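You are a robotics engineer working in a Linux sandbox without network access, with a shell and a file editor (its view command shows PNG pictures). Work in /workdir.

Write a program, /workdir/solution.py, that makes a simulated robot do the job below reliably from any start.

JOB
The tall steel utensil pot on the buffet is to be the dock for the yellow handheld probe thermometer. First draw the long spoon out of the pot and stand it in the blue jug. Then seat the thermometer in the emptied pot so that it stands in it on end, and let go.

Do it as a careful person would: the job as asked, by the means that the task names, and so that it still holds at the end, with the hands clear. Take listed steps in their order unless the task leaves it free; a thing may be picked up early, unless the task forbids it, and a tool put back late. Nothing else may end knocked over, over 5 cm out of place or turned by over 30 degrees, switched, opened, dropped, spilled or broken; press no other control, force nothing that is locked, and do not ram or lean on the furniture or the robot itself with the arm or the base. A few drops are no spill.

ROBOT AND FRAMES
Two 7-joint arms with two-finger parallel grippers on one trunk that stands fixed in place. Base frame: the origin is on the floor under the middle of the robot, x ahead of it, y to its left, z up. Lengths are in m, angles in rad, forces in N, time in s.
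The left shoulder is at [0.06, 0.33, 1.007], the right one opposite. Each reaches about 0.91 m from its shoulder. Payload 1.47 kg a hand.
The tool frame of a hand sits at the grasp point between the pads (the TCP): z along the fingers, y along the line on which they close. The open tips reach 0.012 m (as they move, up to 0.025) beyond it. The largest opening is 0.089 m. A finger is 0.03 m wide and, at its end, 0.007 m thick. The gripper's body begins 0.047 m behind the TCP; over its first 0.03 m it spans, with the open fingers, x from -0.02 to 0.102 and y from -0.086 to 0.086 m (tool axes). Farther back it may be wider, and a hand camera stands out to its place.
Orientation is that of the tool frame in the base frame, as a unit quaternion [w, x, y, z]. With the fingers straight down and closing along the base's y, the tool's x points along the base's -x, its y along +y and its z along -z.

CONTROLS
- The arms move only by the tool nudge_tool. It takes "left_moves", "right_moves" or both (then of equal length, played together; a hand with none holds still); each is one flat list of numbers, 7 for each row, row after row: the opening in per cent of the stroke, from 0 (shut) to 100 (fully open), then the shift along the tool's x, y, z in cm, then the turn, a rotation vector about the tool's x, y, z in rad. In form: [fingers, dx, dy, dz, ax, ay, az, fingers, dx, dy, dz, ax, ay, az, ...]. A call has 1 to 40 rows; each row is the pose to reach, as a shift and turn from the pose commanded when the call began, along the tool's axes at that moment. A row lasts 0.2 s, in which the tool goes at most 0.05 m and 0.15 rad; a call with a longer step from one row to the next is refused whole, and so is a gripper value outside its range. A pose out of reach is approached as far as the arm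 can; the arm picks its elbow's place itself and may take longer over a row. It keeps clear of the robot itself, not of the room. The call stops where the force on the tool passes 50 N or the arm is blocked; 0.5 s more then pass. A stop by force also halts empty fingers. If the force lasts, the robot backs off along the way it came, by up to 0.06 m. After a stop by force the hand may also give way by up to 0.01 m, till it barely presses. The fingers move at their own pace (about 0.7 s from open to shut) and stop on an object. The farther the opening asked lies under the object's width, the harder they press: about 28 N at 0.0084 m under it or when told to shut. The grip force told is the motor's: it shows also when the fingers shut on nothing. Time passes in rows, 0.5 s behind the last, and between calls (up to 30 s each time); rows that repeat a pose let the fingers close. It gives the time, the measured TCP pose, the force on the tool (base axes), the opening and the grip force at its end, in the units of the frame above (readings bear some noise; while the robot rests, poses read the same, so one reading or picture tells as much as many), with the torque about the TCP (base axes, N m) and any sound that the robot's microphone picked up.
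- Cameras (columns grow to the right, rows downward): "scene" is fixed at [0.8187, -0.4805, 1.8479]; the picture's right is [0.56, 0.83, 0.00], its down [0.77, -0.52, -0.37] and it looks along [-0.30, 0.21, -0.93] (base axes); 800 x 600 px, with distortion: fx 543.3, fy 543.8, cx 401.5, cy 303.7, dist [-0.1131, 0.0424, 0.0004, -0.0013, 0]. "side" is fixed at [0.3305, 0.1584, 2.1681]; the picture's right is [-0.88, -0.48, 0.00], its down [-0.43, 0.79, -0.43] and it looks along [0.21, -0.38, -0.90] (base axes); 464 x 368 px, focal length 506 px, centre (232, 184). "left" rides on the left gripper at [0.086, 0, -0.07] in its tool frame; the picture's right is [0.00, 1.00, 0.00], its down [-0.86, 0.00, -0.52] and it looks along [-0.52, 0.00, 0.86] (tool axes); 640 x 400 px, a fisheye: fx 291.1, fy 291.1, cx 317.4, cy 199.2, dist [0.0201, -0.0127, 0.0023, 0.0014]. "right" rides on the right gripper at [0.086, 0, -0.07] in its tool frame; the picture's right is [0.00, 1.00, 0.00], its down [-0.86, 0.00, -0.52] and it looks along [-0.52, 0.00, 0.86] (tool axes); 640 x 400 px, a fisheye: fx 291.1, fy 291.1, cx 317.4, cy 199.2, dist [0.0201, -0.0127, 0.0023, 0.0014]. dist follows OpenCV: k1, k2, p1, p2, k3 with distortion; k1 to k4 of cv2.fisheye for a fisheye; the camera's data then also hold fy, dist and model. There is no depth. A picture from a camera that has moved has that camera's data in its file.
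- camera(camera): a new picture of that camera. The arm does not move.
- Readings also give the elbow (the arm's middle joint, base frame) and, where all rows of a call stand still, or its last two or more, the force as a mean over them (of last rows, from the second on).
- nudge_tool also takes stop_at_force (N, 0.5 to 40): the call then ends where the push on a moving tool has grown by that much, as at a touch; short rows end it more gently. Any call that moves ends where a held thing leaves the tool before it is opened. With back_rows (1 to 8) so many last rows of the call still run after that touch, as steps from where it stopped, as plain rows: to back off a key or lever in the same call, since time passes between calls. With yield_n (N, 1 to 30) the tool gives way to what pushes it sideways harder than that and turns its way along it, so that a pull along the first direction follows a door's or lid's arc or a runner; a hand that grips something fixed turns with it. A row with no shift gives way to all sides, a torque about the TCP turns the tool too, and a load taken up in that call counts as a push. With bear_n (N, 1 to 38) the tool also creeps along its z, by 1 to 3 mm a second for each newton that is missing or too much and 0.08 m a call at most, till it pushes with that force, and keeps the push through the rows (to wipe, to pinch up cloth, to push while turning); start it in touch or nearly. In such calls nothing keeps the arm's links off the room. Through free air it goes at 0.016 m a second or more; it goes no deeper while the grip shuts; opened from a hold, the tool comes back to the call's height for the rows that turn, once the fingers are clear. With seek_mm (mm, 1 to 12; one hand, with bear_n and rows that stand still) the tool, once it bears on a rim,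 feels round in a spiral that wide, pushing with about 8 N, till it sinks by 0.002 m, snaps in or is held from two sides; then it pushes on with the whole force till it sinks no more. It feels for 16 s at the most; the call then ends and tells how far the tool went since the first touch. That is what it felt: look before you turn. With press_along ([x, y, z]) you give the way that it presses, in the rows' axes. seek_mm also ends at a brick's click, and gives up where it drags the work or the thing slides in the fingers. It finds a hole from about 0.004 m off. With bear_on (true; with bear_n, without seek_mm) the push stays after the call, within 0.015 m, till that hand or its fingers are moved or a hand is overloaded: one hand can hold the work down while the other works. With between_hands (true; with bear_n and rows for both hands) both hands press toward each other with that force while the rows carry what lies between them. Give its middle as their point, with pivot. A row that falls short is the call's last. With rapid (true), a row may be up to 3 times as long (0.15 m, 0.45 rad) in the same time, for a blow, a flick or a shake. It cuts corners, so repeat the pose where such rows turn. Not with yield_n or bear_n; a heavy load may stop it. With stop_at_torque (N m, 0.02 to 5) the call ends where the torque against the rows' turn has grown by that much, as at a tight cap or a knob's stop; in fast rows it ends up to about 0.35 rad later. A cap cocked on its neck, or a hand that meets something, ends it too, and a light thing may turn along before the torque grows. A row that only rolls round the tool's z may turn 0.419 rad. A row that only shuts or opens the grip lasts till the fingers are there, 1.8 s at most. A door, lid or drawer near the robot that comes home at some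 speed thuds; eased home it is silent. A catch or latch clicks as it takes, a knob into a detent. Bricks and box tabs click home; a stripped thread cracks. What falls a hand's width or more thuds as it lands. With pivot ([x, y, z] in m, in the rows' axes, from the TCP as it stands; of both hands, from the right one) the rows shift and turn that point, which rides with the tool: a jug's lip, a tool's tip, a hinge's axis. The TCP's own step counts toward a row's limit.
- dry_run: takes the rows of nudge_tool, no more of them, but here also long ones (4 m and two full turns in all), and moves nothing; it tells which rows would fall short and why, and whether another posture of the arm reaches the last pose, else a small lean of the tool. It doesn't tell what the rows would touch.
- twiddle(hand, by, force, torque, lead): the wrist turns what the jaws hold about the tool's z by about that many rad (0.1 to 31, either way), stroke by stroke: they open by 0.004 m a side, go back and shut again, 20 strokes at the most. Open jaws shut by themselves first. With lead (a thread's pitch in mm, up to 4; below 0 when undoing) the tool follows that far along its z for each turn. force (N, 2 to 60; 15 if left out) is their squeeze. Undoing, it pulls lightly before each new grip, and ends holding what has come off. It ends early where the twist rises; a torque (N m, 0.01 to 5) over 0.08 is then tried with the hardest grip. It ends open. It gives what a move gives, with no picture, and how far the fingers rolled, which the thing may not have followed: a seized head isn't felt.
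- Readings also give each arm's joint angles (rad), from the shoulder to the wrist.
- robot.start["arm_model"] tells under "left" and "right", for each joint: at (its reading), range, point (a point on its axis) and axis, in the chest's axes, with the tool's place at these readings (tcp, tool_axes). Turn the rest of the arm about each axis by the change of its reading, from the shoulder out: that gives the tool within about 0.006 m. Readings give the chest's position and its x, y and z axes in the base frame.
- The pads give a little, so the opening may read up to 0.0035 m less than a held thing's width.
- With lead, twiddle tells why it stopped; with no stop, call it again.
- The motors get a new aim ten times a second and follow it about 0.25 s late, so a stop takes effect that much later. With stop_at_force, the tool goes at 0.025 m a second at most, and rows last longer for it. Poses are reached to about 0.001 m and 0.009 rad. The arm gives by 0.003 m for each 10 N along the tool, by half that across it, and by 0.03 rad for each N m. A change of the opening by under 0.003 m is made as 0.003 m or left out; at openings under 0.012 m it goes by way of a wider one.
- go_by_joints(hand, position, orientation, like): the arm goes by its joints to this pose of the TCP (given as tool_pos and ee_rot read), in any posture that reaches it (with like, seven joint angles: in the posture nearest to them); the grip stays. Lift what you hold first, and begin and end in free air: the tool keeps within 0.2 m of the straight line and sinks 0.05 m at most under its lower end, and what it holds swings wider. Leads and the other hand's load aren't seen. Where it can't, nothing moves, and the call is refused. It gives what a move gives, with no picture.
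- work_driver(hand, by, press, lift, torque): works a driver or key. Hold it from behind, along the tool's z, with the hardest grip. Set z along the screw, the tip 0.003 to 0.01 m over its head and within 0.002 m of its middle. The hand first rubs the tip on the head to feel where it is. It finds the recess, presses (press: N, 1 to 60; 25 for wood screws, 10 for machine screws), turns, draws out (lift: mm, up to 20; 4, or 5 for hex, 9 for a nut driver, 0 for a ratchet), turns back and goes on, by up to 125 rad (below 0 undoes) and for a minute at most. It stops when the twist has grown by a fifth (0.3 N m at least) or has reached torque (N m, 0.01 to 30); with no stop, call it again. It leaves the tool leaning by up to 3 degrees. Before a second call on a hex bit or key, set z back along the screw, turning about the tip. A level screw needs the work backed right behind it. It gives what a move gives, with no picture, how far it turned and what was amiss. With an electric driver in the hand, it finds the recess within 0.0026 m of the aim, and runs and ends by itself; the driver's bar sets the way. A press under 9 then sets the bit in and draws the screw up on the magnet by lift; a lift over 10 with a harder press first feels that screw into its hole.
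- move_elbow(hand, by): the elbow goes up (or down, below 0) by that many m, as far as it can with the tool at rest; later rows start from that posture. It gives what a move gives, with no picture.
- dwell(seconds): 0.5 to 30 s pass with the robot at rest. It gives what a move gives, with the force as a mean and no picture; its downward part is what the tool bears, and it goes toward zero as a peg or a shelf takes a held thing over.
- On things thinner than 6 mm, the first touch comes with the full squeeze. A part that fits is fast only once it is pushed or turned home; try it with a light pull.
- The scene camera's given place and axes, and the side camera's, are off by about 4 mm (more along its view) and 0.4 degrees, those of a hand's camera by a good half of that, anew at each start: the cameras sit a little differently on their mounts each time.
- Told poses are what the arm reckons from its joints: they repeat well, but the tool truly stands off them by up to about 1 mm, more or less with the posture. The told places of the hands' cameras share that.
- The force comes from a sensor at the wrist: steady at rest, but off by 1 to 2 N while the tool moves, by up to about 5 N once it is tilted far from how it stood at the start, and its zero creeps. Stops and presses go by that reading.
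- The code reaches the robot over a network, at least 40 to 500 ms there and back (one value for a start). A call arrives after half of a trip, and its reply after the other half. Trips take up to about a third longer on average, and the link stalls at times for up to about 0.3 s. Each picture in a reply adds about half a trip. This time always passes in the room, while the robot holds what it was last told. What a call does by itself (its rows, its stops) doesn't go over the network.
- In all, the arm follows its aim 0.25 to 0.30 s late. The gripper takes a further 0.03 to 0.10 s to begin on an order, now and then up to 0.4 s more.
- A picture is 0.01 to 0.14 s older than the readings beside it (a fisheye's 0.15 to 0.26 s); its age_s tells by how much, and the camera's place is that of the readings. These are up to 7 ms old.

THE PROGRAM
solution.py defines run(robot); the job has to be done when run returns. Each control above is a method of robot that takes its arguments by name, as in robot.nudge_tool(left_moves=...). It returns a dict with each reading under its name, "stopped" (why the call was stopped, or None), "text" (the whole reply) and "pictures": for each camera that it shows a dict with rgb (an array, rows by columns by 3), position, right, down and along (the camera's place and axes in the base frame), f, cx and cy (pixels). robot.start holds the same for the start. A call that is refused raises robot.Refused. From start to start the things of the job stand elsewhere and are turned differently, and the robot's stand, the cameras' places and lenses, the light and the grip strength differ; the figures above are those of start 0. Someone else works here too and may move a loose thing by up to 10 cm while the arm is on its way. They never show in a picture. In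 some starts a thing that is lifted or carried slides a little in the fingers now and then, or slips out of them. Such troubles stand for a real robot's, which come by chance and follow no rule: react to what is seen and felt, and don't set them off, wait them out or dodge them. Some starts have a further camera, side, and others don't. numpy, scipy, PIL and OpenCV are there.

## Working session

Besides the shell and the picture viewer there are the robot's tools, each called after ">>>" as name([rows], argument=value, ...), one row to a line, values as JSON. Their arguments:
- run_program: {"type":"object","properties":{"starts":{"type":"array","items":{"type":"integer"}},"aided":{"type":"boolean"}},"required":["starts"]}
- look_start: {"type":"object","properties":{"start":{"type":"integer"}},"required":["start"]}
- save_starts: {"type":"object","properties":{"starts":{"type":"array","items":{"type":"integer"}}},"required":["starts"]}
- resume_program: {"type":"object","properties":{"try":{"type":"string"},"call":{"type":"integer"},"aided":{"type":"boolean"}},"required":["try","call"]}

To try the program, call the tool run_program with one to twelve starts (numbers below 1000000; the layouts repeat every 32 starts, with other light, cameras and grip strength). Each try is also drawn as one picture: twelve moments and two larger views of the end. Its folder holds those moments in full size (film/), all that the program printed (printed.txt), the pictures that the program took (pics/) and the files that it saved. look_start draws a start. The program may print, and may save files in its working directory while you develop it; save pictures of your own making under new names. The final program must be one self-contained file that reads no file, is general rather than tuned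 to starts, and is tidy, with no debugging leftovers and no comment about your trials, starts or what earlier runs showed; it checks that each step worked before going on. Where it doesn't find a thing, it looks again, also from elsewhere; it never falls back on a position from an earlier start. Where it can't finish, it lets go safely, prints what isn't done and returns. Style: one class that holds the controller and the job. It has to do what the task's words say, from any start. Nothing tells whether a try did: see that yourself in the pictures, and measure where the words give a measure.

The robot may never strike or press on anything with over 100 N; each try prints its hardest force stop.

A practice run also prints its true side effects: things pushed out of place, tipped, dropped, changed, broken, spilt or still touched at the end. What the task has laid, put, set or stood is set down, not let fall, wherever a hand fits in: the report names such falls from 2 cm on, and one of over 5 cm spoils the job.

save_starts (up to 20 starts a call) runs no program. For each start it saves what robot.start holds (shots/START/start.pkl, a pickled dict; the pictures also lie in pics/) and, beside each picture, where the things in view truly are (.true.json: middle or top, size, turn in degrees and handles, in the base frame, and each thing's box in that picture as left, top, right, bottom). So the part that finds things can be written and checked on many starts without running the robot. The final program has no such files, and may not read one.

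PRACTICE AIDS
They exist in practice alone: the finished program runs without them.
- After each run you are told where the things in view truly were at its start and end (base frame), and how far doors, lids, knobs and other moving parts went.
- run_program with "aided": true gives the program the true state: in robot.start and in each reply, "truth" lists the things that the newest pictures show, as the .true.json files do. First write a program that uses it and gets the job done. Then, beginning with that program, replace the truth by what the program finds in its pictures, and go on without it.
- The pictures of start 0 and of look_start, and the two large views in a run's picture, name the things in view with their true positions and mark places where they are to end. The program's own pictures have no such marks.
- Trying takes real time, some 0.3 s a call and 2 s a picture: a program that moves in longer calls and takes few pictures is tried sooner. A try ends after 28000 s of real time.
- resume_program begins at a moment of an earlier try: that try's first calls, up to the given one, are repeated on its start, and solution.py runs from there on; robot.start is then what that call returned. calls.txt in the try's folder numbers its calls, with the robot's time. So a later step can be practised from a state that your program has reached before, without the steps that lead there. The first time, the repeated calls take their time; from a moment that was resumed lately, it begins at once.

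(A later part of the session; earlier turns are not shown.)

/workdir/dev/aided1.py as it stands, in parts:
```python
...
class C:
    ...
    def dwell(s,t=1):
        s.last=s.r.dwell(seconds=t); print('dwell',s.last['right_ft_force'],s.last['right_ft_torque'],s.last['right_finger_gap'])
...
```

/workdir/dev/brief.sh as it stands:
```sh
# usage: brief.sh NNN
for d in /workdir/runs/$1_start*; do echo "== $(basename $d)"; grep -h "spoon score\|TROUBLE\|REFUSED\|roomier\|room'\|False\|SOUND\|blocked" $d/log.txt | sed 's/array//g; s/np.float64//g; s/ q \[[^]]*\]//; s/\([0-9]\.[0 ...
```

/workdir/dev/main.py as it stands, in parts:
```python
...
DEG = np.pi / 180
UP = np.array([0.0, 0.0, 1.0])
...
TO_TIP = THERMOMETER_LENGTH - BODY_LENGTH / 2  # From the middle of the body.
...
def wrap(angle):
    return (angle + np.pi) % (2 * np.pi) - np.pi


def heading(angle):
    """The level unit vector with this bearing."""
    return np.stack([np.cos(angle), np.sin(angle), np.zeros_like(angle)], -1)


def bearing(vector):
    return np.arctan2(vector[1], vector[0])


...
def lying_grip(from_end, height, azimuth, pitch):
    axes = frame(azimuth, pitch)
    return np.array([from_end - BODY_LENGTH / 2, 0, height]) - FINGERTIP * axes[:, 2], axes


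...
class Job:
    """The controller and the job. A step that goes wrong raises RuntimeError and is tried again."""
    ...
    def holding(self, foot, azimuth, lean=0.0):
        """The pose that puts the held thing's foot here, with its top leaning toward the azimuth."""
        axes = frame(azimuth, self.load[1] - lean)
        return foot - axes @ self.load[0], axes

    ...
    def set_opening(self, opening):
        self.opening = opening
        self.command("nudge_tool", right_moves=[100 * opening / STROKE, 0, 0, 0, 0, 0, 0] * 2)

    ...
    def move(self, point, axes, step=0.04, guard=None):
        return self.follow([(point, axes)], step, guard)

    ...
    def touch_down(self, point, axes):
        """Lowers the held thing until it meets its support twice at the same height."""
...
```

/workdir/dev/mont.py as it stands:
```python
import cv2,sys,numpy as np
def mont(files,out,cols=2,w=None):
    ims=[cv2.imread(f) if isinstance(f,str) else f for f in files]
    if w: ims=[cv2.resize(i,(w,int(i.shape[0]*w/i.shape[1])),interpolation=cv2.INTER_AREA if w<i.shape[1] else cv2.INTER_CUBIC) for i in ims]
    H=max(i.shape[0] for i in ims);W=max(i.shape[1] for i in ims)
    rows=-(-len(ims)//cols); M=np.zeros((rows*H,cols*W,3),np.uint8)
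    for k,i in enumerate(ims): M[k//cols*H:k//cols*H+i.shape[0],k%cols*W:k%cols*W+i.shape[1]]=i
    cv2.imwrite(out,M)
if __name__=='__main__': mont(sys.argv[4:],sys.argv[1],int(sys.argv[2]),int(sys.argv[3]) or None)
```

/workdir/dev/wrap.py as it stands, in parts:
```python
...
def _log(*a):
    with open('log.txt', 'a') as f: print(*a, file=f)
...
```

>>> run_program(starts=[6,13,16,10,2,3,4,5], aided=true)

```text
start 6: the program ran to its end; ended at 864 s after 632 calls; force stops 0; side effects: none; picture: runs/012_start6/film.png
truly, at the start (base frame, m): long spoon middle [0.822, -0.315, 1.02], turned 117.0 degrees; probe thermometer middle [0.328, -0.552, 0.909], turned -84.0 degrees; utensil pot top [0.838, -0.346, 0.904], turned 97.0 degrees; enamel jug middle [0.425, -0.333, 0.975], turned -156.0 degrees; thermometer button middle [0.319, -0.467, 0.921], slid to -0.0 (shut 0.0, open 0.003); margarine tub lid middle [0.468, 0.069, 0.961], turned -66.0 degrees; cheese slice middle [0.349, 0.089, 0.927], turned 66.0 degrees; jam pouch middle [0.591, -0.339, 0.977], turned -96.0 degrees; cheese slice middle [0.351, 0.087, 0.918], turned -12.0 degrees; cheese slice middle [0.349, 0.109, 0.924], turned 40.0 degrees; cheese slice middle [0.361, 0.1, 0.921], turned 14.0 degrees; bread tongs middle [0.556, -0.492, 0.907], turned -5.0 degrees; cream cheese tub lid middle [0.468, 0.164, 0.981], turned -75.0 degrees; cheese slice middle [0.347, 0.107, 0.915], turned -38.0 degrees; cheese slice middle [0.353, 0.087, 0.909], turned -90.0 degrees; bread tongs arm middle [0.561, -0.473, 0.907], turned to -0.0 degrees (shut 0.0, open 14.0)
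truly, at the end (base frame, m): long spoon middle [0.427, -0.315, 1.021], turned -132.0 degrees; spare jug top [0.404, -0.342, 0.905], turned -156.0 degrees; probe thermometer middle [0.843, -0.345, 1.002], turned -150.0 degrees; utensil pot top [0.84, -0.347, 0.904], turned 99.0 degrees; enamel jug middle [0.425, -0.333, 0.975], turned -156.0 degrees; cream cheese tub lid middle [0.468, 0.164, 0.981], turned -75.0 degrees; jam pouch middle [0.591, -0.339, 0.977], turned -96.0 degrees; cheese slice middle [0.349, 0.109, 0.924], turned 40.0 degrees; cheese slice middle [0.349, 0.089, 0.927], turned 66.0 degrees; jam pouch middle [0.643, -0.339, 0.977], turned -96.0 degrees; cheese slice middle [0.361, 0.1, 0.921], turned 14.0 degrees; cheese slice middle [0.347, 0.107, 0.915], turned -38.0 degrees; cream cheese tub middle [0.468, 0.164, 0.943], turned -75.0 degrees; cheese slice middle [0.351, 0.087, 0.918], turned -12.0 degrees; margarine tub lid middle [0.468, 0.069, 0.961], turned -66.0 degrees; cheese slice middle [0.36, 0.104, 0.912], turned -64.0 degrees
truly, parts that move: thermometer button slides from 0 (shut) to 3 (open) mm: -0 at the start, -0 to -0 on the way, -0 at the end; bread tongs arm turns from 0 (shut) to 14 (open) degrees: -0 at the start, -0 to -0 on the way, -0 at the end; bread box lid turns from 0 (shut) to 88 (open) degrees: -0 at the start, -0 to -0 on the way, -0 at the end; toaster browning dial turns from 0 (shut) to 250 (open) degrees: 100 at the start, 100 to 100 on the way, 100 at the end; toaster cancel button slides from 0 (shut) to 2 (open) mm: -0 at the start, -0 to -0 on the way, -0 at the end; toaster oven temperature dial turns from 0 (shut) to 270 (open) degrees: -0 at the start, -0 to -0 on the way, -0 at the end; toaster lever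 slides from 0 (shut) to 76 (open) mm: -0 at the start, -0 to -0 on the way, -0 at the end
trouble: dock_thermometer the thermometer is not to be seen in the pot
trouble: dock_thermometer the thermometer is not to be seen in the pot
trouble: dock_thermometer the thermometer is not to be seen in the pot
trouble: dock_thermometer the thermometer is not to be seen in the pot
trouble: dock_thermometer the thermometer is not to be seen in the pot
trouble: dock_thermometer the thermometer is not to be seen in the pot
trouble: dock_thermometer the thermometer is not to be seen in the pot
trouble: dock_thermometer the thermometer is not to be seen in the pot
trouble: dock_thermometer the thermometer is not to be seen in the pot
trouble: dock_thermometer the thermometer is not to be seen in the pot
trouble: dock_thermometer the thermometer is not to be seen in the pot
trouble: dock_thermometer the thermometer is not to be seen in the pot
Not done: seating the thermometer in the pot (the thermometer is not to be seen in the pot).

start 13: the program ran to its end; ended at 198 s after 125 calls; force stops 0; side effects: none; picture: runs/012_start13/film.png
truly, at the start (base frame, m): long spoon middle [0.803, -0.321, 1.02], turned 20.0 degrees; spare jug top [0.42, -0.203, 0.905], turned -19.0 degrees; probe thermometer middle [0.349, -0.369, 0.909], turned -22.0 degrees; utensil pot top [0.77, -0.333, 0.904], turned 0.0 degrees; margarine tub lid middle [0.418, 0.069, 0.961], turned -66.0 degrees; cream cheese tub lid middle [0.418, 0.164, 0.981], turned -75.0 degrees; margarine tub middle [0.418, 0.069, 0.933], turned -66.0 degrees; cheese slice middle [0.299, 0.089, 0.927], turned 66.0 degrees; cheese slice middle [0.311, 0.1, 0.921], turned 14.0 degrees; enamel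 jug middle [0.398, -0.196, 0.975], turned -19.0 degrees; cheese slice middle [0.301, 0.087, 0.918], turned -12.0 degrees; cheese slice middle [0.299, 0.109, 0.924], turned 40.0 degrees; cream cheese tub middle [0.418, 0.164, 0.943], turned -75.0 degrees; cheese platter middle [0.358, 0.104, 0.908], turned -90.0 degrees; cheese slice middle [0.303, 0.087, 0.909], turned -90.0 degrees; cheese slice middle [0.31, 0.104, 0.912], turned -64.0 degrees
truly, at the end (base frame, m): long spoon middle [0.44, -0.174, 1.021], turned 66.0 degrees; spare jug top [0.42, -0.203, 0.905], turned -19.0 degrees; probe thermometer middle [0.805, -0.324, 1.012], turned -161.0 degrees; utensil pot top [0.777, -0.327, 0.904], turned -10.0 degrees; enamel jug middle [0.398, -0.196, 0.975], turned -19.0 degrees; cream cheese tub lid middle [0.418, 0.164, 0.981], turned -75.0 degrees; jam pouch middle [0.541, -0.339, 0.977], turned -96.0 degrees; jam pouch middle [0.593, -0.339, 0.977], turned -96.0 degrees; cream cheese tub middle [0.418, 0.164, 0.943], turned -75.0 degrees; margarine tub lid middle [0.418, 0.069, 0.961], turned -66.0 degrees; cheese slice middle [0.299, 0.109, 0.924], turned 40.0 degrees; cheese slice middle [0.299, 0.089, 0.927], turned 66.0 degrees; cheese slice middle [0.311, 0.1, 0.921], turned 14.0 degrees; jam pouch middle [0.645, -0.339, 0.977], turned -96.0 degrees; cheese slice middle [0.297, 0.107, 0.915], turned -38.0 degrees; cheese slice middle [0.301, 0.087, 0.918], turned -12.0 degrees
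truly, parts that move: thermometer button slides from 0 (shut) to 3 (open) mm: -0 at the start, -0 to -0 on the way, -0 at the end; bread tongs arm turns from 0 (shut) to 14 (open) degrees: -0 at the start, -0 to -0 on the way, -0 at the end; bread box lid turns from 0 (shut) to 88 (open) degrees: -0 at the start, -0 to -0 on the way, -0 at the end; toaster lever slides from 0 (shut) to 76 (open) mm: -0 at the start, -0 to -0 on the way, -0 at the end; toaster browning dial turns from 0 (shut) to 250 (open) degrees: 100 at the start, 100 to 100 on the way, 100 at the end; toaster cancel button slides from 0 (shut) to 2 (open) mm: -0 at the start, -0 to -0 on the way, -0 at the end

start 16: the program ran to its end; ended at 232 s after 128 calls; force stops 0; side effects: none; picture: runs/012_start16/film.png
truly, at the start (base frame, m): long spoon middle [0.831, -0.294, 1.02], turned -71.0 degrees; spare jug top [0.433, -0.139, 0.905], turned -138.0 degrees; probe thermometer middle [0.363, -0.405, 0.909], turned -12.0 degrees; utensil pot top [0.82, -0.261, 0.904], turned -91.0 degrees; margarine tub lid middle [0.418, 0.069, 0.961], turned -66.0 degrees; enamel jug middle [0.45, -0.124, 0.975], turned -138.0 degrees; margarine tub middle [0.418, 0.069, 0.933], turned -66.0 degrees; cream cheese tub lid middle [0.418, 0.164, 0.981], turned -75.0 degrees; cheese slice middle [0.299, 0.089, 0.927], turned 66.0 degrees; cheese slice middle [0.311, 0.1, 0.921], turned 14.0 degrees; cheese slice middle [0.301, 0.087, 0.918], turned -12.0 degrees; cheese slice middle [0.299, 0.109, 0.924], turned 40.0 degrees; cheese platter middle [0.358, 0.104, 0.908], turned -90.0 degrees; cheese slice middle [0.303, 0.087, 0.909], turned -90.0 degrees; cheese slice middle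 [0.31, 0.104, 0.912], turned -64.0 degrees; cream cheese tub middle [0.418, 0.164, 0.943], turned -75.0 degrees
truly, at the end (base frame, m): long spoon middle [0.446, -0.106, 1.02], turned 67.0 degrees; spare jug top [0.433, -0.139, 0.905], turned -138.0 degrees; probe thermometer middle [0.824, -0.261, 1.002], turned -158.0 degrees; utensil pot top [0.821, -0.261, 0.904], turned -90.0 degrees; cream cheese tub lid middle [0.418, 0.164, 0.981], turned -75.0 degrees; enamel jug middle [0.45, -0.124, 0.975], turned -138.0 degrees; jam pouch middle [0.541, -0.338, 0.977], turned -96.0 degrees; jam pouch middle [0.593, -0.338, 0.977], turned -96.0 degrees; cream cheese tub middle [0.418, 0.164, 0.943], turned -75.0 degrees; margarine tub lid middle [0.418, 0.069, 0.961], turned -66.0 degrees; cheese slice middle [0.299, 0.109, 0.924], turned 40.0 degrees; cheese slice middle [0.299, 0.089, 0.927], turned 66.0 degrees; cheese slice middle [0.311, 0.1, 0.921], turned 14.0 degrees; jam pouch middle [0.645, -0.338, 0.977], turned -96.0 degrees; cheese slice middle [0.297, 0.107, 0.915], turned -38.0 degrees; cheese slice middle [0.301, 0.087, 0.918], turned -12.0 degrees
truly, parts that move: thermometer button slides from 0 (shut) to 3 (open) mm: -0 at the start, -0 to -0 on the way, -0 at the end; bread tongs arm turns from 0 (shut) to 14 (open) degrees: -0 at the start, -0 to -0 on the way, -0 at the end; toaster browning dial turns from 0 (shut) to 250 (open) degrees: 100 at the start, 100 to 100 on the way, 100 at the end; toaster cancel button slides from 0 (shut) to 2 (open) mm: -0 at the start, -0 to -0 on the way, -0 at the end; toaster lever slides from 0 (shut) to 76 (open) mm: -0 at the start, -0 to -0 on the way, -0 at the end; bread box lid turns from 0 (shut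) to 88 (open) degrees: -0 at the start, -0 to -0 on the way, -0 at the end

start 10: the program ran to its end; ended at 183 s after 129 calls; force stops 0; side effects: none; picture: runs/012_start10/film.png
truly, at the start (base frame, m): long spoon middle [0.668, -0.107, 1.02], turned -174.0 degrees; spare jug top [0.453, -0.207, 0.905], turned 12.0 degrees; probe thermometer middle [0.387, -0.416, 0.909], turned -173.0 degrees; utensil pot top [0.703, -0.103, 0.904], turned 166.0 degrees; napkin wad middle [0.384, 0.506, 0.983], turned -90.0 degrees; napkin wad middle [0.384, 0.523, 0.98], turned -90.0 degrees; napkin wad middle [0.384, 0.54, 0.977], turned -90.0 degrees; enamel jug middle [0.431, -0.211, 0.975], turned 12.0 degrees; napkin wad middle [0.384, 0.558, 0.974], turned -90.0 degrees; napkin holder middle [0.384, 0.532, 0.97], turned -90.0 degrees; thermometer button middle [0.472, -0.405, 0.921], slid to -0.0 (shut 0.0, open 0.003); jam pouch middle [0.591, -0.339, 0.977], turned -96.0 degrees; sugar sachet middle [0.529, 0.551, 0.972], turned -89.0 degrees; sugar sachet middle [0.529, 0.551, 0.967], turned -90.0 degrees; sugar sachet middle [0.529, 0.551, 0.962], turned -89.0 degrees; sugar sachet middle [0.529, 0.551, 0.957], turned -89.0 degrees
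truly, at the end (base frame, m): long spoon middle [0.47, -0.177, 1.02], turned -121.0 degrees; spare jug top [0.453, -0.207, 0.905], turned 12.0 degrees; probe thermometer middle [0.727, -0.077, 1.012], turned -133.0 degrees; utensil pot top [0.711, -0.1, 0.904], turned 173.0 degrees; napkin wad middle [0.384, 0.506, 0.983], turned -90.0 degrees; enamel jug middle [0.431, -0.211, 0.975], turned 12.0 degrees; napkin wad middle [0.384, 0.523, 0.98], turned -90.0 degrees; napkin wad middle [0.384, 0.54, 0.977], turned -90.0 degrees; napkin wad middle [0.384, 0.558, 0.974], turned -90.0 degrees; napkin holder middle [0.384, 0.532, 0.97], turned -90.0 degrees; jam pouch middle [0.591, -0.339, 0.977], turned -96.0 degrees; thermometer button middle [0.731, -0.076, 1.098], slid to -0.0 (shut 0.0, open 0.003); jam pouch middle [0.643, -0.339, 0.977], turned -96.0 degrees; sugar sachet middle [0.529, 0.551, 0.972], turned -89.0 degrees; sugar sachet middle [0.529, 0.551, 0.967], turned -90.0 degrees; sugar sachet middle [0.529, 0.551, 0.962], turned -89.0 degrees
truly, parts that move: thermometer button slides from 0 (shut) to 3 (open) mm: -0 at the start, -0 to -0 on the way, -0 at the end; bread tongs arm turns from 0 (shut) to 14 (open) degrees: -0 at the start, -0 to -0 on the way, -0 at the end; toaster lever slides from 0 (shut) to 76 (open) mm: -0 at the start, -0 to -0 on the way, -0 at the end; toaster cancel button slides from 0 (shut) to 2 (open) mm: -0 at the start, -0 to -0 on the way, -0 at the end; toaster browning dial turns from 0 (shut) to 250 (open) degrees: 100 at the start, 100 to 100 on the way, 100 at the end

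start 2: the program ran to its end; ended at 155 s after 113 calls; force stops 0; side effects: none; picture: runs/012_start2/film.png
truly, at the start (base frame, m): long spoon middle [0.661, -0.108, 1.02], turned 139.0 degrees; spare jug top [0.446, -0.118, 0.905], turned -9.0 degrees; probe thermometer middle [0.361, -0.422, 0.909], turned -113.0 degrees; margarine tub lid middle [0.468, 0.069, 0.961], turned -66.0 degrees; cream cheese tub lid middle [0.468, 0.164, 0.981], turned -75.0 degrees; cheese slice middle [0.349, 0.089, 0.927], turned 66.0 degrees; cheese slice middle [0.361, 0.1, 0.921], turned 14.0 degrees; cheese slice middle [0.349, 0.109, 0.924], turned 40.0 degrees; margarine tub middle [0.468, 0.069, 0.933], turned -66.0 degrees; cheese slice middle [0.351, 0.087, 0.918], turned -12.0 degrees; cheese slice middle [0.347, 0.107, 0.915], turned -38.0 degrees; cheese slice middle [0.36, 0.104, 0.912], turned -64.0 degrees; cheese slice middle [0.353, 0.087, 0.909], turned -90.0 degrees; cheese platter middle [0.408, 0.104, 0.908], turned -90.0 degrees; cream cheese tub middle [0.468, 0.164, 0.943], turned -75.0 degrees; enamel jug middle [0.423, -0.115, 0.975], turned -9.0 degrees
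truly, at the end (base frame, m): long spoon middle [0.459, -0.084, 1.021], turned -114.0 degrees; spare jug top [0.446, -0.118, 0.905], turned -8.0 degrees; probe thermometer middle [0.717, -0.114, 1.012], turned -144.0 degrees; enamel jug middle [0.424, -0.115, 0.975], turned -8.0 degrees; thermometer button middle [0.718, -0.111, 1.098], slid to -0.0 (shut 0.0, open 0.003); cream cheese tub lid middle [0.468, 0.164, 0.981], turned -75.0 degrees; jam pouch middle [0.591, -0.339, 0.977], turned -96.0 degrees; cheese slice middle [0.349, 0.109, 0.924], turned 40.0 degrees; cheese slice middle [0.349, 0.089, 0.927], turned 66.0 degrees; jam pouch middle [0.643, -0.339, 0.977], turned -96.0 degrees; cheese slice middle [0.361, 0.1, 0.921], turned 14.0 degrees; cheese slice middle [0.347, 0.107, 0.915], turned -38.0 degrees; cream cheese tub middle [0.468, 0.164, 0.943], turned -75.0 degrees; cheese slice middle [0.351, 0.087, 0.918], turned -12.0 degrees; margarine tub lid middle [0.468, 0.069, 0.961], turned -66.0 degrees; cheese slice middle [0.36, 0.104, 0.912], turned -64.0 degrees
truly, parts that move: thermometer button slides from 0 (shut) to 3 (open) mm: -0 at the start, -0 to -0 on the way, -0 at the end; toaster cancel button slides from 0 (shut) to 2 (open) mm: -0 at the start, -0 to -0 on the way, -0 at the end; toaster lever slides from 0 (shut) to 76 (open) mm: -0 at the start, -0 to -0 on the way, -0 at the end; toaster browning dial turns from 0 (shut) to 250 (open) degrees: 100 at the start, 100 to 100 on the way, 100 at the end; bread tongs arm turns from 0 (shut) to 14 (open) degrees: -0 at the start, -0 to -0 on the way, -0 at the end

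start 3: the program ran to its end; ended at 159 s after 113 calls; force stops 0; side effects: none; picture: runs/012_start3/film.png
truly, at the start (base frame, m): long spoon middle [0.62, -0.175, 1.02], turned -134.0 degrees; spare jug top [0.395, -0.062, 0.905], turned 6.0 degrees; probe thermometer middle [0.428, -0.326, 0.909], turned -40.0 degrees; utensil pot top [0.644, -0.15, 0.904], turned -154.0 degrees; enamel jug middle [0.372, -0.064, 0.975], turned 6.0 degrees; thermometer button middle [0.363, -0.272, 0.921], slid to -0.0 (shut 0.0, open 0.003); margarine tub lid middle [0.468, 0.119, 0.961], turned -66.0 degrees; cheese slice middle [0.349, 0.139, 0.927], turned 66.0 degrees; cheese slice middle [0.351, 0.137, 0.918], turned -12.0 degrees; cheese slice middle [0.349, 0.159, 0.924], turned 40.0 degrees; cheese slice middle [0.361, 0.15, 0.921], turned 14.0 degrees; cheese slice middle [0.353, 0.137, 0.909], turned -90.0 degrees; cheese slice middle [0.347, 0.157, 0.915], turned -38.0 degrees; cheese slice middle [0.36, 0.154, 0.912], turned -64.0 degrees; cream cheese tub lid middle [0.468, 0.214, 0.981], turned -75.0 degrees; margarine tub middle [0.468, 0.119, 0.933], turned -66.0 degrees
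truly, at the end (base frame, m): long spoon middle [0.403, -0.028, 1.021], turned -104.0 degrees; spare jug top [0.395, -0.062, 0.905], turned 6.0 degrees; probe thermometer middle [0.648, -0.145, 1.002], turned -147.0 degrees; thermometer button middle [0.672, -0.13, 1.083], slid to -0.0 (shut 0.0, open 0.003); cream cheese tub lid middle [0.468, 0.214, 0.981], turned -75.0 degrees; jam pouch middle [0.591, -0.289, 0.977], turned -96.0 degrees; cheese slice middle [0.349, 0.159, 0.924], turned 40.0 degrees; cheese slice middle [0.349, 0.139, 0.927], turned 66.0 degrees; cheese slice middle [0.361, 0.15, 0.921], turned 14.0 degrees; margarine tub lid middle [0.468, 0.119, 0.961], turned -66.0 degrees; cheese slice middle [0.347, 0.157, 0.915], turned -38.0 degrees; jam pouch middle [0.643, -0.289, 0.977], turned -96.0 degrees; cheese slice middle [0.351, 0.137, 0.918], turned -12.0 degrees; enamel jug middle [0.372, -0.064, 0.975], turned 6.0 degrees; cheese slice middle [0.36, 0.154, 0.912], turned -64.0 degrees; cream cheese tub middle [0.468, 0.214, 0.943], turned -75.0 degrees
truly, parts that move: thermometer button slides from 0 (shut) to 3 (open) mm: -0 at the start, -0 to -0 on the way, -0 at the end; toaster cancel button slides from 0 (shut) to 2 (open) mm: -0 at the start, -0 to -0 on the way, -0 at the end; toaster lever slides from 0 (shut) to 76 (open) mm: -0 at the start, -0 to -0 on the way, -0 at the end; toaster browning dial turns from 0 (shut) to 250 (open) degrees: 100 at the start, 100 to 100 on the way, 100 at the end; bread tongs arm turns from 0 (shut) to 14 (open) degrees: -0 at the start, -0 to -0 on the way, -0 at the end

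start 4: the program ran to its end; ended at 228 s after 137 calls; force stops 0; side effects: none; picture: runs/012_start4/film.png
truly, at the start (base frame, m): long spoon middle [0.859, -0.121, 1.02], turned 16.0 degrees; spare jug top [0.515, -0.11, 0.905], turned -178.0 degrees; probe thermometer middle [0.344, -0.467, 0.909], turned -92.0 degrees; utensil pot top [0.825, -0.131, 0.904], turned -4.0 degrees; thermometer button middle [0.347, -0.382, 0.921], slid to -0.0 (shut 0.0, open 0.003); enamel jug middle [0.538, -0.109, 0.975], turned -178.0 degrees; margarine tub lid middle [0.468, 0.169, 0.961], turned -66.0 degrees; cheese slice middle [0.349, 0.189, 0.927], turned 66.0 degrees; cheese slice middle [0.351, 0.187, 0.918], turned -12.0 degrees; jam pouch middle [0.591, -0.239, 0.977], turned -96.0 degrees; cheese slice middle [0.361, 0.2, 0.921], turned 14.0 degrees; cheese slice middle [0.349, 0.209, 0.924], turned 40.0 degrees; cheese slice middle [0.353, 0.187, 0.909], turned -90.0 degrees; cheese slice middle [0.347, 0.207, 0.915], turned -38.0 degrees; margarine tub middle [0.468, 0.169, 0.933], turned -66.0 degrees; cheese slice middle [0.36, 0.204, 0.912], turned -64.0 degrees
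truly, at the end (base frame, m): long spoon middle [0.538, -0.083, 1.021], turned 48.0 degrees; spare jug top [0.515, -0.11, 0.905], turned -178.0 degrees; probe thermometer middle [0.83, -0.132, 1.002], turned -150.0 degrees; utensil pot top [0.826, -0.132, 0.904], turned -3.0 degrees; cream cheese tub lid middle [0.468, 0.264, 0.981], turned -75.0 degrees; jam pouch middle [0.591, -0.239, 0.977], turned -96.0 degrees; enamel jug middle [0.538, -0.109, 0.975], turned -178.0 degrees; cheese slice middle [0.349, 0.189, 0.927], turned 66.0 degrees; cheese slice middle [0.349, 0.209, 0.924], turned 40.0 degrees; margarine tub lid middle [0.468, 0.169, 0.961], turned -66.0 degrees; cheese slice middle [0.361, 0.2, 0.921], turned 14.0 degrees; cheese slice middle [0.351, 0.187, 0.918], turned -12.0 degrees; cheese slice middle [0.347, 0.207, 0.915], turned -38.0 degrees; jam pouch middle [0.643, -0.239, 0.977], turned -96.0 degrees; cheese slice middle [0.36, 0.204, 0.912], turned -64.0 degrees; cheese slice middle [0.353, 0.187, 0.909], turned -90.0 degrees
truly, parts that move: thermometer button slides from 0 (shut) to 3 (open) mm: -0 at the start, -0 to -0 on the way, -0 at the end; bread tongs arm turns from 0 (shut) to 14 (open) degrees: -0 at the start, -0 to -0 on the way, -0 at the end; toaster browning dial turns from 0 (shut) to 250 (open) degrees: 100 at the start, 100 to 100 on the way, 100 at the end; toaster cancel button slides from 0 (shut) to 2 (open) mm: -0 at the start, -0 to -0 on the way, -0 at the end; toaster lever slides from 0 (shut) to 76 (open) mm: -0 at the start, -0 to -0 on the way, -0 at the end; toaster oven temperature dial turns from 0 (shut) to 270 (open) degrees: 0 at the start, 0 to 0 on the way, 0 at the end; toaster oven timer dial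 turns from 0 (shut) to 270 (open) degrees: -0 at the start, -0 to -0 on the way, -0 at the end
trouble: dock_thermometer the thermometer is no longer where it was seen

start 5: the program ran to its end; ended at 189 s after 113 calls; force stops 0; side effects: none; picture: runs/012_start5/film.png
truly, at the start (base frame, m): long spoon middle [0.781, -0.31, 1.02], turned -143.0 degrees; spare jug top [0.518, -0.107, 0.905], turned 122.0 degrees; probe thermometer middle [0.282, -0.49, 0.909], turned 91.0 degrees; utensil pot top [0.809, -0.289, 0.904], turned -163.0 degrees; margarine tub lid middle [0.418, 0.119, 0.961], turned -66.0 degrees; thermometer button middle [0.283, -0.575, 0.921], slid to -0.0 (shut 0.0, open 0.003); cheese slice middle [0.299, 0.139, 0.927], turned 66.0 degrees; margarine tub middle [0.418, 0.119, 0.933], turned -66.0 degrees; cheese slice middle [0.301, 0.137, 0.918], turned -12.0 degrees; cheese slice middle [0.311, 0.15, 0.921], turned 14.0 degrees; bread tongs middle [0.506, -0.442, 0.907], turned -5.0 degrees; cheese slice middle [0.299, 0.159, 0.924], turned 40.0 degrees; cream cheese tub lid middle [0.418, 0.214, 0.981], turned -75.0 degrees; cheese slice middle [0.303, 0.137, 0.909], turned -90.0 degrees; enamel jug middle [0.53, -0.126, 0.975], turned 122.0 degrees; cheese slice middle [0.297, 0.157, 0.915], turned -38.0 degrees
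truly, at the end (base frame, m): long spoon middle [0.542, -0.081, 1.021], turned -132.0 degrees; spare jug top [0.518, -0.107, 0.905], turned 122.0 degrees; probe thermometer middle [0.815, -0.291, 1.002], turned -163.0 degrees; cream cheese tub lid middle [0.418, 0.214, 0.981], turned -75.0 degrees; jam pouch middle [0.541, -0.288, 0.977], turned -96.0 degrees; enamel jug middle [0.53, -0.126, 0.975], turned 122.0 degrees; jam pouch middle [0.593, -0.288, 0.977], turned -96.0 degrees; margarine tub lid middle [0.418, 0.119, 0.961], turned -66.0 degrees; cheese slice middle [0.299, 0.159, 0.924], turned 40.0 degrees; cheese slice middle [0.299, 0.139, 0.927], turned 66.0 degrees; cream cheese tub middle [0.418, 0.214, 0.943], turned -75.0 degrees; cheese slice middle [0.311, 0.15, 0.921], turned 14.0 degrees; cheese slice middle [0.297, 0.157, 0.915], turned -38.0 degrees; cheese slice middle [0.301, 0.137, 0.918], turned -12.0 degrees; cheese slice middle [0.31, 0.154, 0.912], turned -64.0 degrees; jam pouch middle [0.645, -0.288, 0.977], turned -96.0 degrees
truly, parts that move: thermometer button slides from 0 (shut) to 3 (open) mm: -0 at the start, -0 to -0 on the way, -0 at the end; bread tongs arm turns from 0 (shut) to 14 (open) degrees: -0 at the start, -0 to -0 on the way, -0 at the end; bread box lid turns from 0 (shut) to 88 (open) degrees: -0 at the start, -0 to -0 on the way, -0 at the end; toaster lever slides from 0 (shut) to 76 (open) mm: -0 at the start, -0 to -0 on the way, -0 at the end; toaster cancel button slides from 0 (shut) to 2 (open) mm: -0 at the start, -0 to -0 on the way, -0 at the end; toaster browning dial turns from 0 (shut) to 250 (open) degrees: 100 at the start, 100 to 100 on the way, 100 at the end; toaster oven temperature dial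 turns from 0 (shut) to 270 (open) degrees: 0 at the start, 0 to 0 on the way, 0 at the end; toaster oven timer dial turns from 0 (shut) to 270 (open) degrees: -0 at the start, -0 to -0 on the way, -0 at the end
```

```bash
cd /workdir && for s in 6 16 3 4 5 13 10 2; do echo "== $s"; sed -n "/> stand_in \['pot'\]/,/thermometer_stands/p" runs/012_start$s/log.txt | grep -v "^>" | sed "s/ q \[[^]]*\]//; s/('long spoon', [^)]*)//; s/elb.*STOP.*/STOP/; s/elb.*//; s/array//g; s/np.float64//; s/probe thermometer//; s/  */ /g" | awk '/< locate/{n++} n==1' | grep -v "go_by\|gap 0.08\|over_v\|find_rims" | cut -c1-110; done
```

```text
== 6
< locate ['pot'] (([ 0.8393, -0.3467, 1.06 ]), (0.502145657412859))
90 nudge t 158.9 [0.8216, -0.3574, 1.2909] F [0.0, -0.3, -0.7] gap 0.032 27.0 
91 nudge 4 t 166.6 [0.8604, -0.3353, 1.1298] F [-1.0, -0.4, -0.9] gap 0.032 27.4 
93 camera right [, ('', [0.867, -0.332, 1.041], -153.0, 81)]
94 nudge 2 t 172.8 [0.8608, -0.3354, 1.1026] F [-0.6, -0.3, 0.3] gap 0.032 27.1 STOP
95 nudge 2 t 174.3 [0.8612, -0.3359, 1.1026] F [-0.6, -0.1, -0.1] gap 0.032 27.4 STOP
96 nudge t 176.0 [0.8615, -0.335, 1.1026] F [0.2, 0.2, 0.0] gap 0.0601 0.0 
97 nudge t 177.8 [0.8077, -0.3645, 1.1362] F [-0.4, -0.5, -0.1] gap 0.0601 0.0 
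98 nudge t 179.5 [0.8076, -0.3653, 1.2152] F [-0.1, 0.0, 0.0] gap 0.0601 0.0 
102 camera right [, ('', [0.843, -0.345, 1.002], -150.0, 63)]
== 16
< locate ['pot'] (([ 0.8185, -0.2625, 1.06 ]), (0.33314772709637264))
105 nudge t 192.0 [0.7977, -0.2696, 1.2922] F [-0.1, 0.6, 0.2] gap 0.0319 25.7 
106 nudge 4 t 199.7 [0.8422, -0.2532, 1.1291] F [0.5, 0.4, -0.1] gap 0.0319 26.1 
108 camera right [, ('', [0.849, -0.251, 1.042], -163.0, 81)]
109 nudge 2 t 205.7 [0.8417, -0.2534, 1.0998] F [-0.6, 0.4, 1.4] gap 0.0319 26.7 STOP
110 nudge 2 t 207.1 [0.8419, -0.2534, 1.0997] F [-0.5, 0.6, 0.9] gap 0.0319 26.6 STOP
111 nudge t 208.5 [0.8428, -0.2534, 1.0997] F [0.3, 0.6, 0.5] gap 0.0601 0.0 
112 nudge t 210.3 [0.7842, -0.2732, 1.1332] F [0.2, 0.7, 0.4] gap 0.0601 0.0 
113 nudge t 211.9 [0.7845, -0.2739, 1.2159] F [0.5, 0.7, 0.6] gap 0.0601 0.0 
117 camera right [, ('', [0.824, -0.261, 1.002], -158.0, 64)]
== 3
< locate ['pot'] (([ 0.6432, -0.151 , 1.06 ]), (0.5420812661721139))
90 nudge t 125.5 [0.6258, -0.1617, 1.2905] F [-0.3, 0.1, -1.0] gap 0.032 27.5 
91 nudge 4 t 132.9 [0.6644, -0.1375, 1.1297] F [-0.9, -0.2, -0.6] gap 0.032 27.5 
93 camera right [, ('', [0.672, -0.133, 1.04], -149.0, 82)]
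94 nudge 2 t 137.8 [0.6641, -0.1378, 1.1044] F [-0.9, -0.4, 0.6] gap 0.032 27.3 STOP
95 nudge 2 t 139.0 [0.6642, -0.1379, 1.1044] F [-1.2, -0.3, 0.6] gap 0.032 27.6 STOP
96 nudge t 140.2 [0.6643, -0.1379, 1.1044] F [-0.1, 0.0, 0.0] gap 0.06 0.1 
97 nudge t 141.8 [0.6119, -0.1691, 1.1379] F [0.2, 0.1, -0.2] gap 0.06 0.1 
98 nudge t 143.1 [0.6124, -0.169, 1.2149] F [0.4, -0.3, -0.3] gap 0.06 0.0 
102 camera right [, ('', [0.648, -0.145, 1.002], -147.0, 63)]
== 4
< locate ['pot'] (([ 0.8277, -0.1296, 1.06 ]), (0.49963448291009205))
114 nudge t 186.1 [0.8097, -0.1398, 1.2911] F [0.7, -0.2, -0.7] gap 0.032 27.3 
115 nudge 4 t 194.5 [0.8501, -0.1172, 1.1304] F [-0.1, -0.5, -0.2] gap 0.032 27.2 
117 camera right [, ('', [0.856, -0.116, 1.038], -150.0, 81)]
118 nudge 2 t 200.2 [0.8497, -0.1175, 1.1059] F [0.2, -0.3, 0.2] gap 0.032 27.7 STOP
119 nudge 2 t 201.7 [0.8497, -0.1175, 1.1059] F [0.2, -0.7, 0.4] gap 0.032 27.4 STOP
120 nudge t 203.1 [0.8501, -0.1168, 1.1057] F [0.8, -0.3, -0.3] gap 0.06 0.0 
121 nudge t 205.0 [0.7965, -0.1459, 1.1391] F [0.7, -0.2, -0.2] gap 0.06 0.0 
122 nudge t 206.4 [0.7971, -0.1464, 1.2147] F [1.0, -0.2, -0.4] gap 0.06 0.0 
126 camera right [, ('', [0.83, -0.132, 1.002], -150.0, 62)]
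== 5
< locate ['pot'] (([ 0.8087, -0.2909, 1.06 ]), (0.296575323469541))
90 nudge t 149.1 [0.7884, -0.2966, 1.2898] F [0.2, -0.1, -0.5] gap 0.032 26.8 
91 nudge 4 t 156.8 [0.8322, -0.2846, 1.1304] F [-0.7, -0.3, -0.3] gap 0.032 27.4 
93 camera right [, ('', [0.84, -0.282, 1.038], -163.0, 82)]
94 nudge 2 t 162.7 [0.8312, -0.2847, 1.1049] F [-0.7, -0.2, 0.7] gap 0.032 26.7 STOP
95 nudge 2 t 164.1 [0.8312, -0.285, 1.1049] F [-0.9, -0.1, 0.7] gap 0.032 27.0 STOP
96 nudge t 165.6 [0.8321, -0.2856, 1.105] F [0.1, 0.0, 0.2] gap 0.0601 0.0 
97 nudge t 167.5 [0.7742, -0.3027, 1.1387] F [-0.1, 0.1, 0.0] gap 0.0601 0.1 
98 nudge t 169.2 [0.7739, -0.3029, 1.2158] F [-0.1, 0.1, 0.2] gap 0.0601 0.1 
102 camera right [, ('', [0.815, -0.291, 1.002], -163.0, 62)]
== 13
< locate ['pot'] (([ 0.7736, -0.3345, 1.06 ]), (0.23802574182199773))
102 nudge t 162.8 [0.7535, -0.339, 1.2917] F [0.5, 0.3, -0.5] gap 0.0319 24.8 
103 nudge 4 t 170.2 [0.798, -0.3261, 1.1297] F [-0.2, 0.8, -0.7] gap 0.0319 24.8 
105 camera right [, ('', [0.805, -0.324, 1.041], -169.0, 81)]
106 nudge 2 t 175.7 [0.7978, -0.3267, 1.1018] F [0.5, 0.5, 0.5] gap 0.0319 24.8 STOP
107 nudge 2 t 176.9 [0.7977, -0.3267, 1.1018] F [0.5, 0.5, 0.5] gap 0.0319 24.6 STOP
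108 nudge t 178.4 [0.7977, -0.3267, 1.1019] F [0.4, 0.4, -0.3] gap 0.06 0.1 
109 nudge t 180.1 [0.7382, -0.3406, 1.1361] F [0.7, 0.4, -0.3] gap 0.06 0.2 
110 nudge t 181.6 [0.7387, -0.3416, 1.2145] F [0.5, 0.6, -0.2] gap 0.06 0.1 
114 camera right [, ('', [0.805, -0.324, 1.012], -161.0, 80)]
== 10
< locate ['pot'] (([ 0.7045, -0.1029, 1.06 ]), (0.8972396274626899))
105 nudge t 148.0 [0.6911, -0.1186, 1.2903] F [0.5, -0.3, -1.7] gap 0.0319 27.0 
106 nudge 4 t 155.4 [0.7208, -0.0829, 1.1294] F [-0.3, -0.5, -1.5] gap 0.0319 26.8 
108 camera right [, ('', [0.726, -0.076, 1.045], -126.0, 81)]
109 nudge 2 t 159.7 [0.7202, -0.0835, 1.1078] F [0.6, -0.3, -1.7] gap 0.0319 26.8 STOP
110 nudge 2 t 161.8 [0.7204, -0.0836, 1.0976] F [0.8, -0.2, -0.3] gap 0.0319 27.3 STOP
111 nudge 2 t 163.0 [0.7204, -0.0836, 1.0976] F [1.0, 0.0, -0.2] gap 0.0319 27.2 STOP
112 nudge t 164.4 [0.7204, -0.0835, 1.0978] F [0.4, 0.1, -1.1] gap 0.06 0.1 
113 nudge t 166.0 [0.6818, -0.131, 1.1313] F [0.4, -0.3, -0.9] gap 0.06 0.1 
114 nudge t 167.2 [0.6822, -0.1315, 1.2149] F [0.5, -0.3, -1.5] gap 0.06 0.0 
118 camera right [, ('', [0.727, -0.077, 1.012], -133.0, 80)]
== 2
< locate ['pot'] (([ 0.6891, -0.1294, 1.06 ]), (0.5530547022359922))
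90 nudge t 121.3 [0.6724, -0.1406, 1.2903] F [0.3, 2.4, -1.1] gap 0.032 24.1 
91 nudge 4 t 128.7 [0.7121, -0.1188, 1.129] F [0.6, 1.8, -0.7] gap 0.032 24.9 
93 camera right [, ('', [0.718, -0.114, 1.04], -145.0, 81)]
94 nudge 2 t 133.8 [0.711, -0.1178, 1.1016] F [0.6, 1.6, 0.0] gap 0.032 24.6 STOP
95 nudge 2 t 134.9 [0.7111, -0.1186, 1.1017] F [0.7, 1.8, 0.1] gap 0.032 24.6 STOP
96 nudge t 136.1 [0.7119, -0.1179, 1.1017] F [0.6, 2.0, -0.4] gap 0.0598 0.1 
97 nudge t 137.7 [0.6593, -0.1503, 1.1356] F [0.8, 2.0, -0.9] gap 0.0598 0.1 
98 nudge t 138.9 [0.6596, -0.1499, 1.2144] F [0.8, 2.2, -0.6] gap 0.0598 0.0 
102 camera right [, ('', [0.717, -0.114, 1.012], -144.0, 80)]
```

```bash
cd /workdir/dev && cat > exp3.py <<'E'

def run(robot):
    job = Job(robot); job.opening = 0.0
    know = {}
    def see():
        for cam in ('right',):
            robot.dwell(seconds=0.5)
            t = robot.camera(camera=cam)['truth']
            if isinstance(t, dict): t = t['things']
            for x in t: know[x['name']] = x
    def load(from_end):
        p, a = lying_grip(from_end, 0.0075, np.pi, -20 * DEG)
        return a.T @ (np.array([TO_TIP, 0, 0.009]) - p), 70 * DEG
    job.load = load(0.033)
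    az = bearing(job.pose()[1][:, 1]) + np.pi / 2
    ahead = heading(az)
    t = robot.camera(camera='scene')['truth']
    if isinstance(t, dict): t = t['things']
    for x in t: know[x['name']] = x
    see()
    for lean, rest in PLAN:
        lean *= DEG
        pot = np.array(know['utensil pot']['top'])
        foot = pot + (rest - 0.156 * np.tan(lean)) * ahead
        job.move(*job.holding(pot + 0.012 * UP, az, 3 * DEG), step=0.01)
        f0 = np.array(robot.dwell(seconds=1)['right_ft_force'])
        job.move(*job.holding(foot + 0.008 * UP, az, lean), step=0.004)
        job.touch_down(*job.holding(foot - 0.02 * UP, az, lean))
        f1 = np.array(robot.dwell(seconds=1)['right_ft_force'])
        see(); th0 = know['probe thermometer']; p1 = know['utensil pot']
        job.load = None
        job.set_opening(0.06)
        f2 = np.array(robot.dwell(seconds=2)['right_ft_force'])
        see(); th = know['probe thermometer']
        def d(p): return np.round(1000 * np.array([(np.array(p) - pot) @ ahead, (np.array(p) - pot) @ heading(az + np.pi / 2)])).astype(int)
        _log('R lean', round(lean / DEG), 'rest', rest, 'F %.2f %.2f (%.2f)' % ((f1 - f2) @ ahead, (f1 - f2)[2], (f0 - f2) @ ahead), 'held', d(th0['centre']), th0['tilt'], 'pot tilt', p1.get('tilt'), '-> ', d(th['centre']), th['tilt'], 'yaw', round(wrap(th['yaw'] * DEG - az - np.pi) / DEG), 'pot', d(know['utensil pot']['top']), know['utensil pot']['yaw'])
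        tilt = th['tilt'] * DEG
        mid = np.array(th['centre'])
        r = (mid - pot) @ ahead
        if r < -0.005: break
        ln = np.pi / 2 - tilt
        tip = mid - 0.11 * (np.sin(ln) * ahead + np.cos(ln) * UP)
        job.load = load(0.016)
        pose = job.holding(tip, az, ln); job.load = None
        job.move(*pose, step=0.01)
        job.set_opening(0.0)
        job.load = load(0.016)
        job.move(pose[0] + 0.01 * UP, pose[1], step=0.005)
E
mk(){ cat main.py wrap.py > ../solution.py; echo "PLAN=$1" >> ../solution.py; cat exp3.py >> ../solution.py; }
mk "[(l,r) for l in (5,3,7) for r in (0.036,0.034,0.032,0.030,0.038,0.040,0.042)]"
```

```text
(no output)
```

>>> resume_program(try="012_start3", call=90, aided=true)

```text
start 3: the program crashed; ended at 127 s after 3 calls; force stops 0; side effects: probe is still touched; picture: runs/013_start3/film.png
truly, at the start (base frame, m): long spoon middle [0.62, -0.175, 1.02], turned -134.0 degrees; spare jug top [0.395, -0.062, 0.905], turned 6.0 degrees; probe thermometer middle [0.428, -0.326, 0.909], turned -40.0 degrees; utensil pot top [0.644, -0.15, 0.904], turned -154.0 degrees; enamel jug middle [0.372, -0.064, 0.975], turned 6.0 degrees; thermometer button middle [0.363, -0.272, 0.921], slid to -0.0 (shut 0.0, open 0.003); margarine tub lid middle [0.468, 0.119, 0.961], turned -66.0 degrees; cheese slice middle [0.349, 0.139, 0.927], turned 66.0 degrees; cheese slice middle [0.351, 0.137, 0.918], turned -12.0 degrees; cheese slice middle [0.349, 0.159, 0.924], turned 40.0 degrees; cheese slice middle [0.361, 0.15, 0.921], turned 14.0 degrees; cheese slice middle [0.353, 0.137, 0.909], turned -90.0 degrees; cheese slice middle [0.347, 0.157, 0.915], turned -38.0 degrees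; cheese slice middle [0.36, 0.154, 0.912], turned -64.0 degrees; cream cheese tub lid middle [0.468, 0.214, 0.981], turned -75.0 degrees; margarine tub middle [0.468, 0.119, 0.933], turned -66.0 degrees
truly, at the end (base frame, m): long spoon middle [0.403, -0.028, 1.021], turned -104.0 degrees; spare jug top [0.395, -0.062, 0.905], turned 6.0 degrees; probe thermometer middle [0.646, -0.15, 1.202], turned 28.0 degrees; utensil pot top [0.644, -0.15, 0.904], turned -154.0 degrees; thermometer button middle [0.634, -0.157, 1.287], slid to -0.0 (shut 0.0, open 0.003); utensil pot middle [0.644, -0.15, 0.98], turned -154.0 degrees; jam pouch middle [0.643, -0.289, 0.977], turned -96.0 degrees; jam pouch middle [0.591, -0.289, 0.977], turned -96.0 degrees; cream cheese tub lid middle [0.468, 0.214, 0.981], turned -75.0 degrees; jam pouch middle [0.695, -0.289, 0.977], turned -96.0 degrees; cheese slice middle [0.349, 0.159, 0.924], turned 40.0 degrees; cheese slice middle [0.349, 0.139, 0.927], turned 66.0 degrees; cheese slice middle [0.361, 0.15, 0.921], turned 14.0 degrees; wooden caddy middle [0.641, -0.289, 0.93], turned -90.0 degrees; margarine tub lid middle [0.468, 0.119, 0.961], turned -66.0 degrees; cheese slice middle [0.347, 0.157, 0.915], turned -38.0 degrees
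truly, parts that move: thermometer button slides from 0 (shut) to 3 (open) mm: -0 at the start, -0 to -0 on the way, -0 at the end; toaster cancel button slides from 0 (shut) to 2 (open) mm: -0 at the start, -0 to -0 on the way, -0 at the end; toaster lever slides from 0 (shut) to 76 (open) mm: -0 at the start, -0 to -0 on the way, -0 at the end; toaster browning dial turns from 0 (shut) to 250 (open) degrees: 100 at the start, 100 to 100 on the way, 100 at the end; bread tongs arm turns from 0 (shut) to 14 (open) degrees: -0 at the start, -0 to -0 on the way, -0 at the end
Traceback (most recent call last):
  File "solution.py", line 808, in run
    pot = np.array(know['utensil pot']['top'])
                   ~~~~~~~~~~~~~~~~~~~^^^^^^^
KeyError: 'top'
```

```bash
cd /workdir/dev && python3 - <<'E'
s=open('exp3.py').read()
s=s.replace("for x in t: know[x['name']] = x","for x in t: know[x['name']] = dict(x, top=list(x.get('top', x.get('centre', [0,0]))[:2]) + [0.904])")
open('exp3.py','w').write(s)
E
cat > mk.sh <<'E'
cd /workdir/dev; cat main.py wrap.py > ../solution.py; echo "PLAN=$2" >> ../solution.py; cat $1 >> ../solution.py
E
sh mk.sh exp3.py "[(l,r) for l in (5,3,7) for r in (0.036,0.034,0.032,0.030,0.038,0.040,0.042)]"
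```

```text
(no output)
```

>>> resume_program(try="012_start3", call=90, aided=true)

```text
start 3: the program crashed; ended at 171 s after 34 calls; force stops 0; side effects: none; picture: runs/014_start3/film.png
truly, at the start (base frame, m): long spoon middle [0.62, -0.175, 1.02], turned -134.0 degrees; spare jug top [0.395, -0.062, 0.905], turned 6.0 degrees; probe thermometer middle [0.428, -0.326, 0.909], turned -40.0 degrees; utensil pot top [0.644, -0.15, 0.904], turned -154.0 degrees; enamel jug middle [0.372, -0.064, 0.975], turned 6.0 degrees; thermometer button middle [0.363, -0.272, 0.921], slid to -0.0 (shut 0.0, open 0.003); margarine tub lid middle [0.468, 0.119, 0.961], turned -66.0 degrees; cheese slice middle [0.349, 0.139, 0.927], turned 66.0 degrees; cheese slice middle [0.351, 0.137, 0.918], turned -12.0 degrees; cheese slice middle [0.349, 0.159, 0.924], turned 40.0 degrees; cheese slice middle [0.361, 0.15, 0.921], turned 14.0 degrees; cheese slice middle [0.353, 0.137, 0.909], turned -90.0 degrees; cheese slice middle [0.347, 0.157, 0.915], turned -38.0 degrees; cheese slice middle [0.36, 0.154, 0.912], turned -64.0 degrees; cream cheese tub lid middle [0.468, 0.214, 0.981], turned -75.0 degrees; margarine tub middle [0.468, 0.119, 0.933], turned -66.0 degrees
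truly, at the end (base frame, m): long spoon middle [0.403, -0.028, 1.021], turned -104.0 degrees; spare jug top [0.395, -0.062, 0.905], turned 6.0 degrees; probe thermometer middle [0.65, -0.143, 1.002], turned -142.0 degrees; thermometer button middle [0.673, -0.125, 1.082], slid to -0.0 (shut 0.0, open 0.003); utensil pot middle [0.647, -0.148, 0.98], turned -156.0 degrees; jam pouch middle [0.643, -0.289, 0.977], turned -96.0 degrees; jam pouch middle [0.591, -0.289, 0.977], turned -96.0 degrees; jam pouch middle [0.695, -0.289, 0.977], turned -96.0 degrees; wooden caddy middle [0.641, -0.289, 0.93], turned -90.0 degrees; toaster cancel button middle [0.68, 0.024, 0.938], slid to -0.0 (shut 0.0, open 0.002); toaster browning dial middle [0.74, 0.02, 0.938], turned to 100.0 degrees (shut 0.0, open 250.0); toaster lever middle [0.71, 0.118, 1.024], slid to -0.0 (shut 0.0, open 0.076); enamel jug middle [0.372, -0.064, 0.975], turned 6.0 degrees; toaster middle [0.71, 0.136, 0.995], turned 0.0 degrees; bread tongs arm middle [0.561, -0.423, 0.907], turned to -0.0 degrees (shut 0.0, open 14.0); cream cheese tub lid middle [0.468, 0.214, 0.981], turned -75.0 degrees
truly, parts that move: thermometer button slides from 0 (shut) to 3 (open) mm: -0 at the start, -0 to -0 on the way, -0 at the end; toaster cancel button slides from 0 (shut) to 2 (open) mm: -0 at the start, -0 to -0 on the way, -0 at the end; toaster browning dial turns from 0 (shut) to 250 (open) degrees: 100 at the start, 100 to 100 on the way, 100 at the end; toaster lever slides from 0 (shut) to 76 (open) mm: -0 at the start, -0 to -0 on the way, -0 at the end; bread tongs arm turns from 0 (shut) to 14 (open) degrees: -0 at the start, -0 to -0 on the way, -0 at the end
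Traceback (most recent call last):
  File "solution.py", line 810, in run
    job.move(*job.holding(pot + 0.012 * UP, az, 3 * DEG), step=0.01)
    ~~~~~~~~^^^^^^^^^^^^^^^^^^^^^^^^^^^^^^^^^^^^^^^^^^^^^^^^^^^^^^^^
  File "solution.py", line 678, in move
    return self.follow([(point, axes)], step, guard)
           ~~~~~~~~~~~^^^^^^^^^^^^^^^^^^^^^^^^^^^^^^
  File "solution.py", line 670, in follow
    stopped = self.command("nudge_tool", **{hand + "_moves": np.ravel(rows).tolist()}, **options)
  File "solution.py", line 648, in command
    raise RuntimeError("the held thing slipped out of the fingers")
RuntimeError: the held thing slipped out of the fingers
```

```bash
cd /workdir && grep "^R" runs/014_start3/log.txt
```

```text
R lean 5 rest 0.036 F -0.46 0.20 (0.19) held [35  0] 87 pot tilt 0 ->  [36  1] 87 yaw 9 pot [3 1] -156.0
R lean 5 rest 0.034 F 0.12 0.10 (-0.19) held [29  0] 84 pot tilt 0 ->  [30  1] 83 yaw 0 pot [0 0] -156.0
```

```bash
cd /workdir && tail -22 runs/014_start3/calls.txt | tr '\n' ';'; ls runs/014_start3/pics/*.png; python3 dev/mont.py a.png 2 0 $(ls runs/014_start3/pics/*right.png | tail -4)
```

```text
103 146.1 s dwell;104 147.2 s dwell;105 147.3 s camera;106 148.4 s nudge_tool;107 149.9 s nudge_tool;108 150.9 s nudge_tool;109 152.3 s nudge_tool;110 153.9 s dwell;111 156.1 s nudge_tool;112 157.2 s nudge_tool;113 158.3 s nudge_tool;114 159.9 s dwell;115 161.0 s dwell;116 161.1 s camera;117 162.4 s nudge_tool;118 165.1 s dwell;119 166.2 s dwell;120 166.3 s camera;121 167.4 s nudge_tool;122 168.8 s nudge_tool;123 170.1 s nudge_tool;124 171.4 s nudge_tool;runs/014_start3/pics/111_scene.png
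runs/014_start3/pics/113_right.png
runs/014_start3/pics/123_right.png
runs/014_start3/pics/127_right.png
runs/014_start3/pics/140_right.png
runs/014_start3/pics/145_right.png
```

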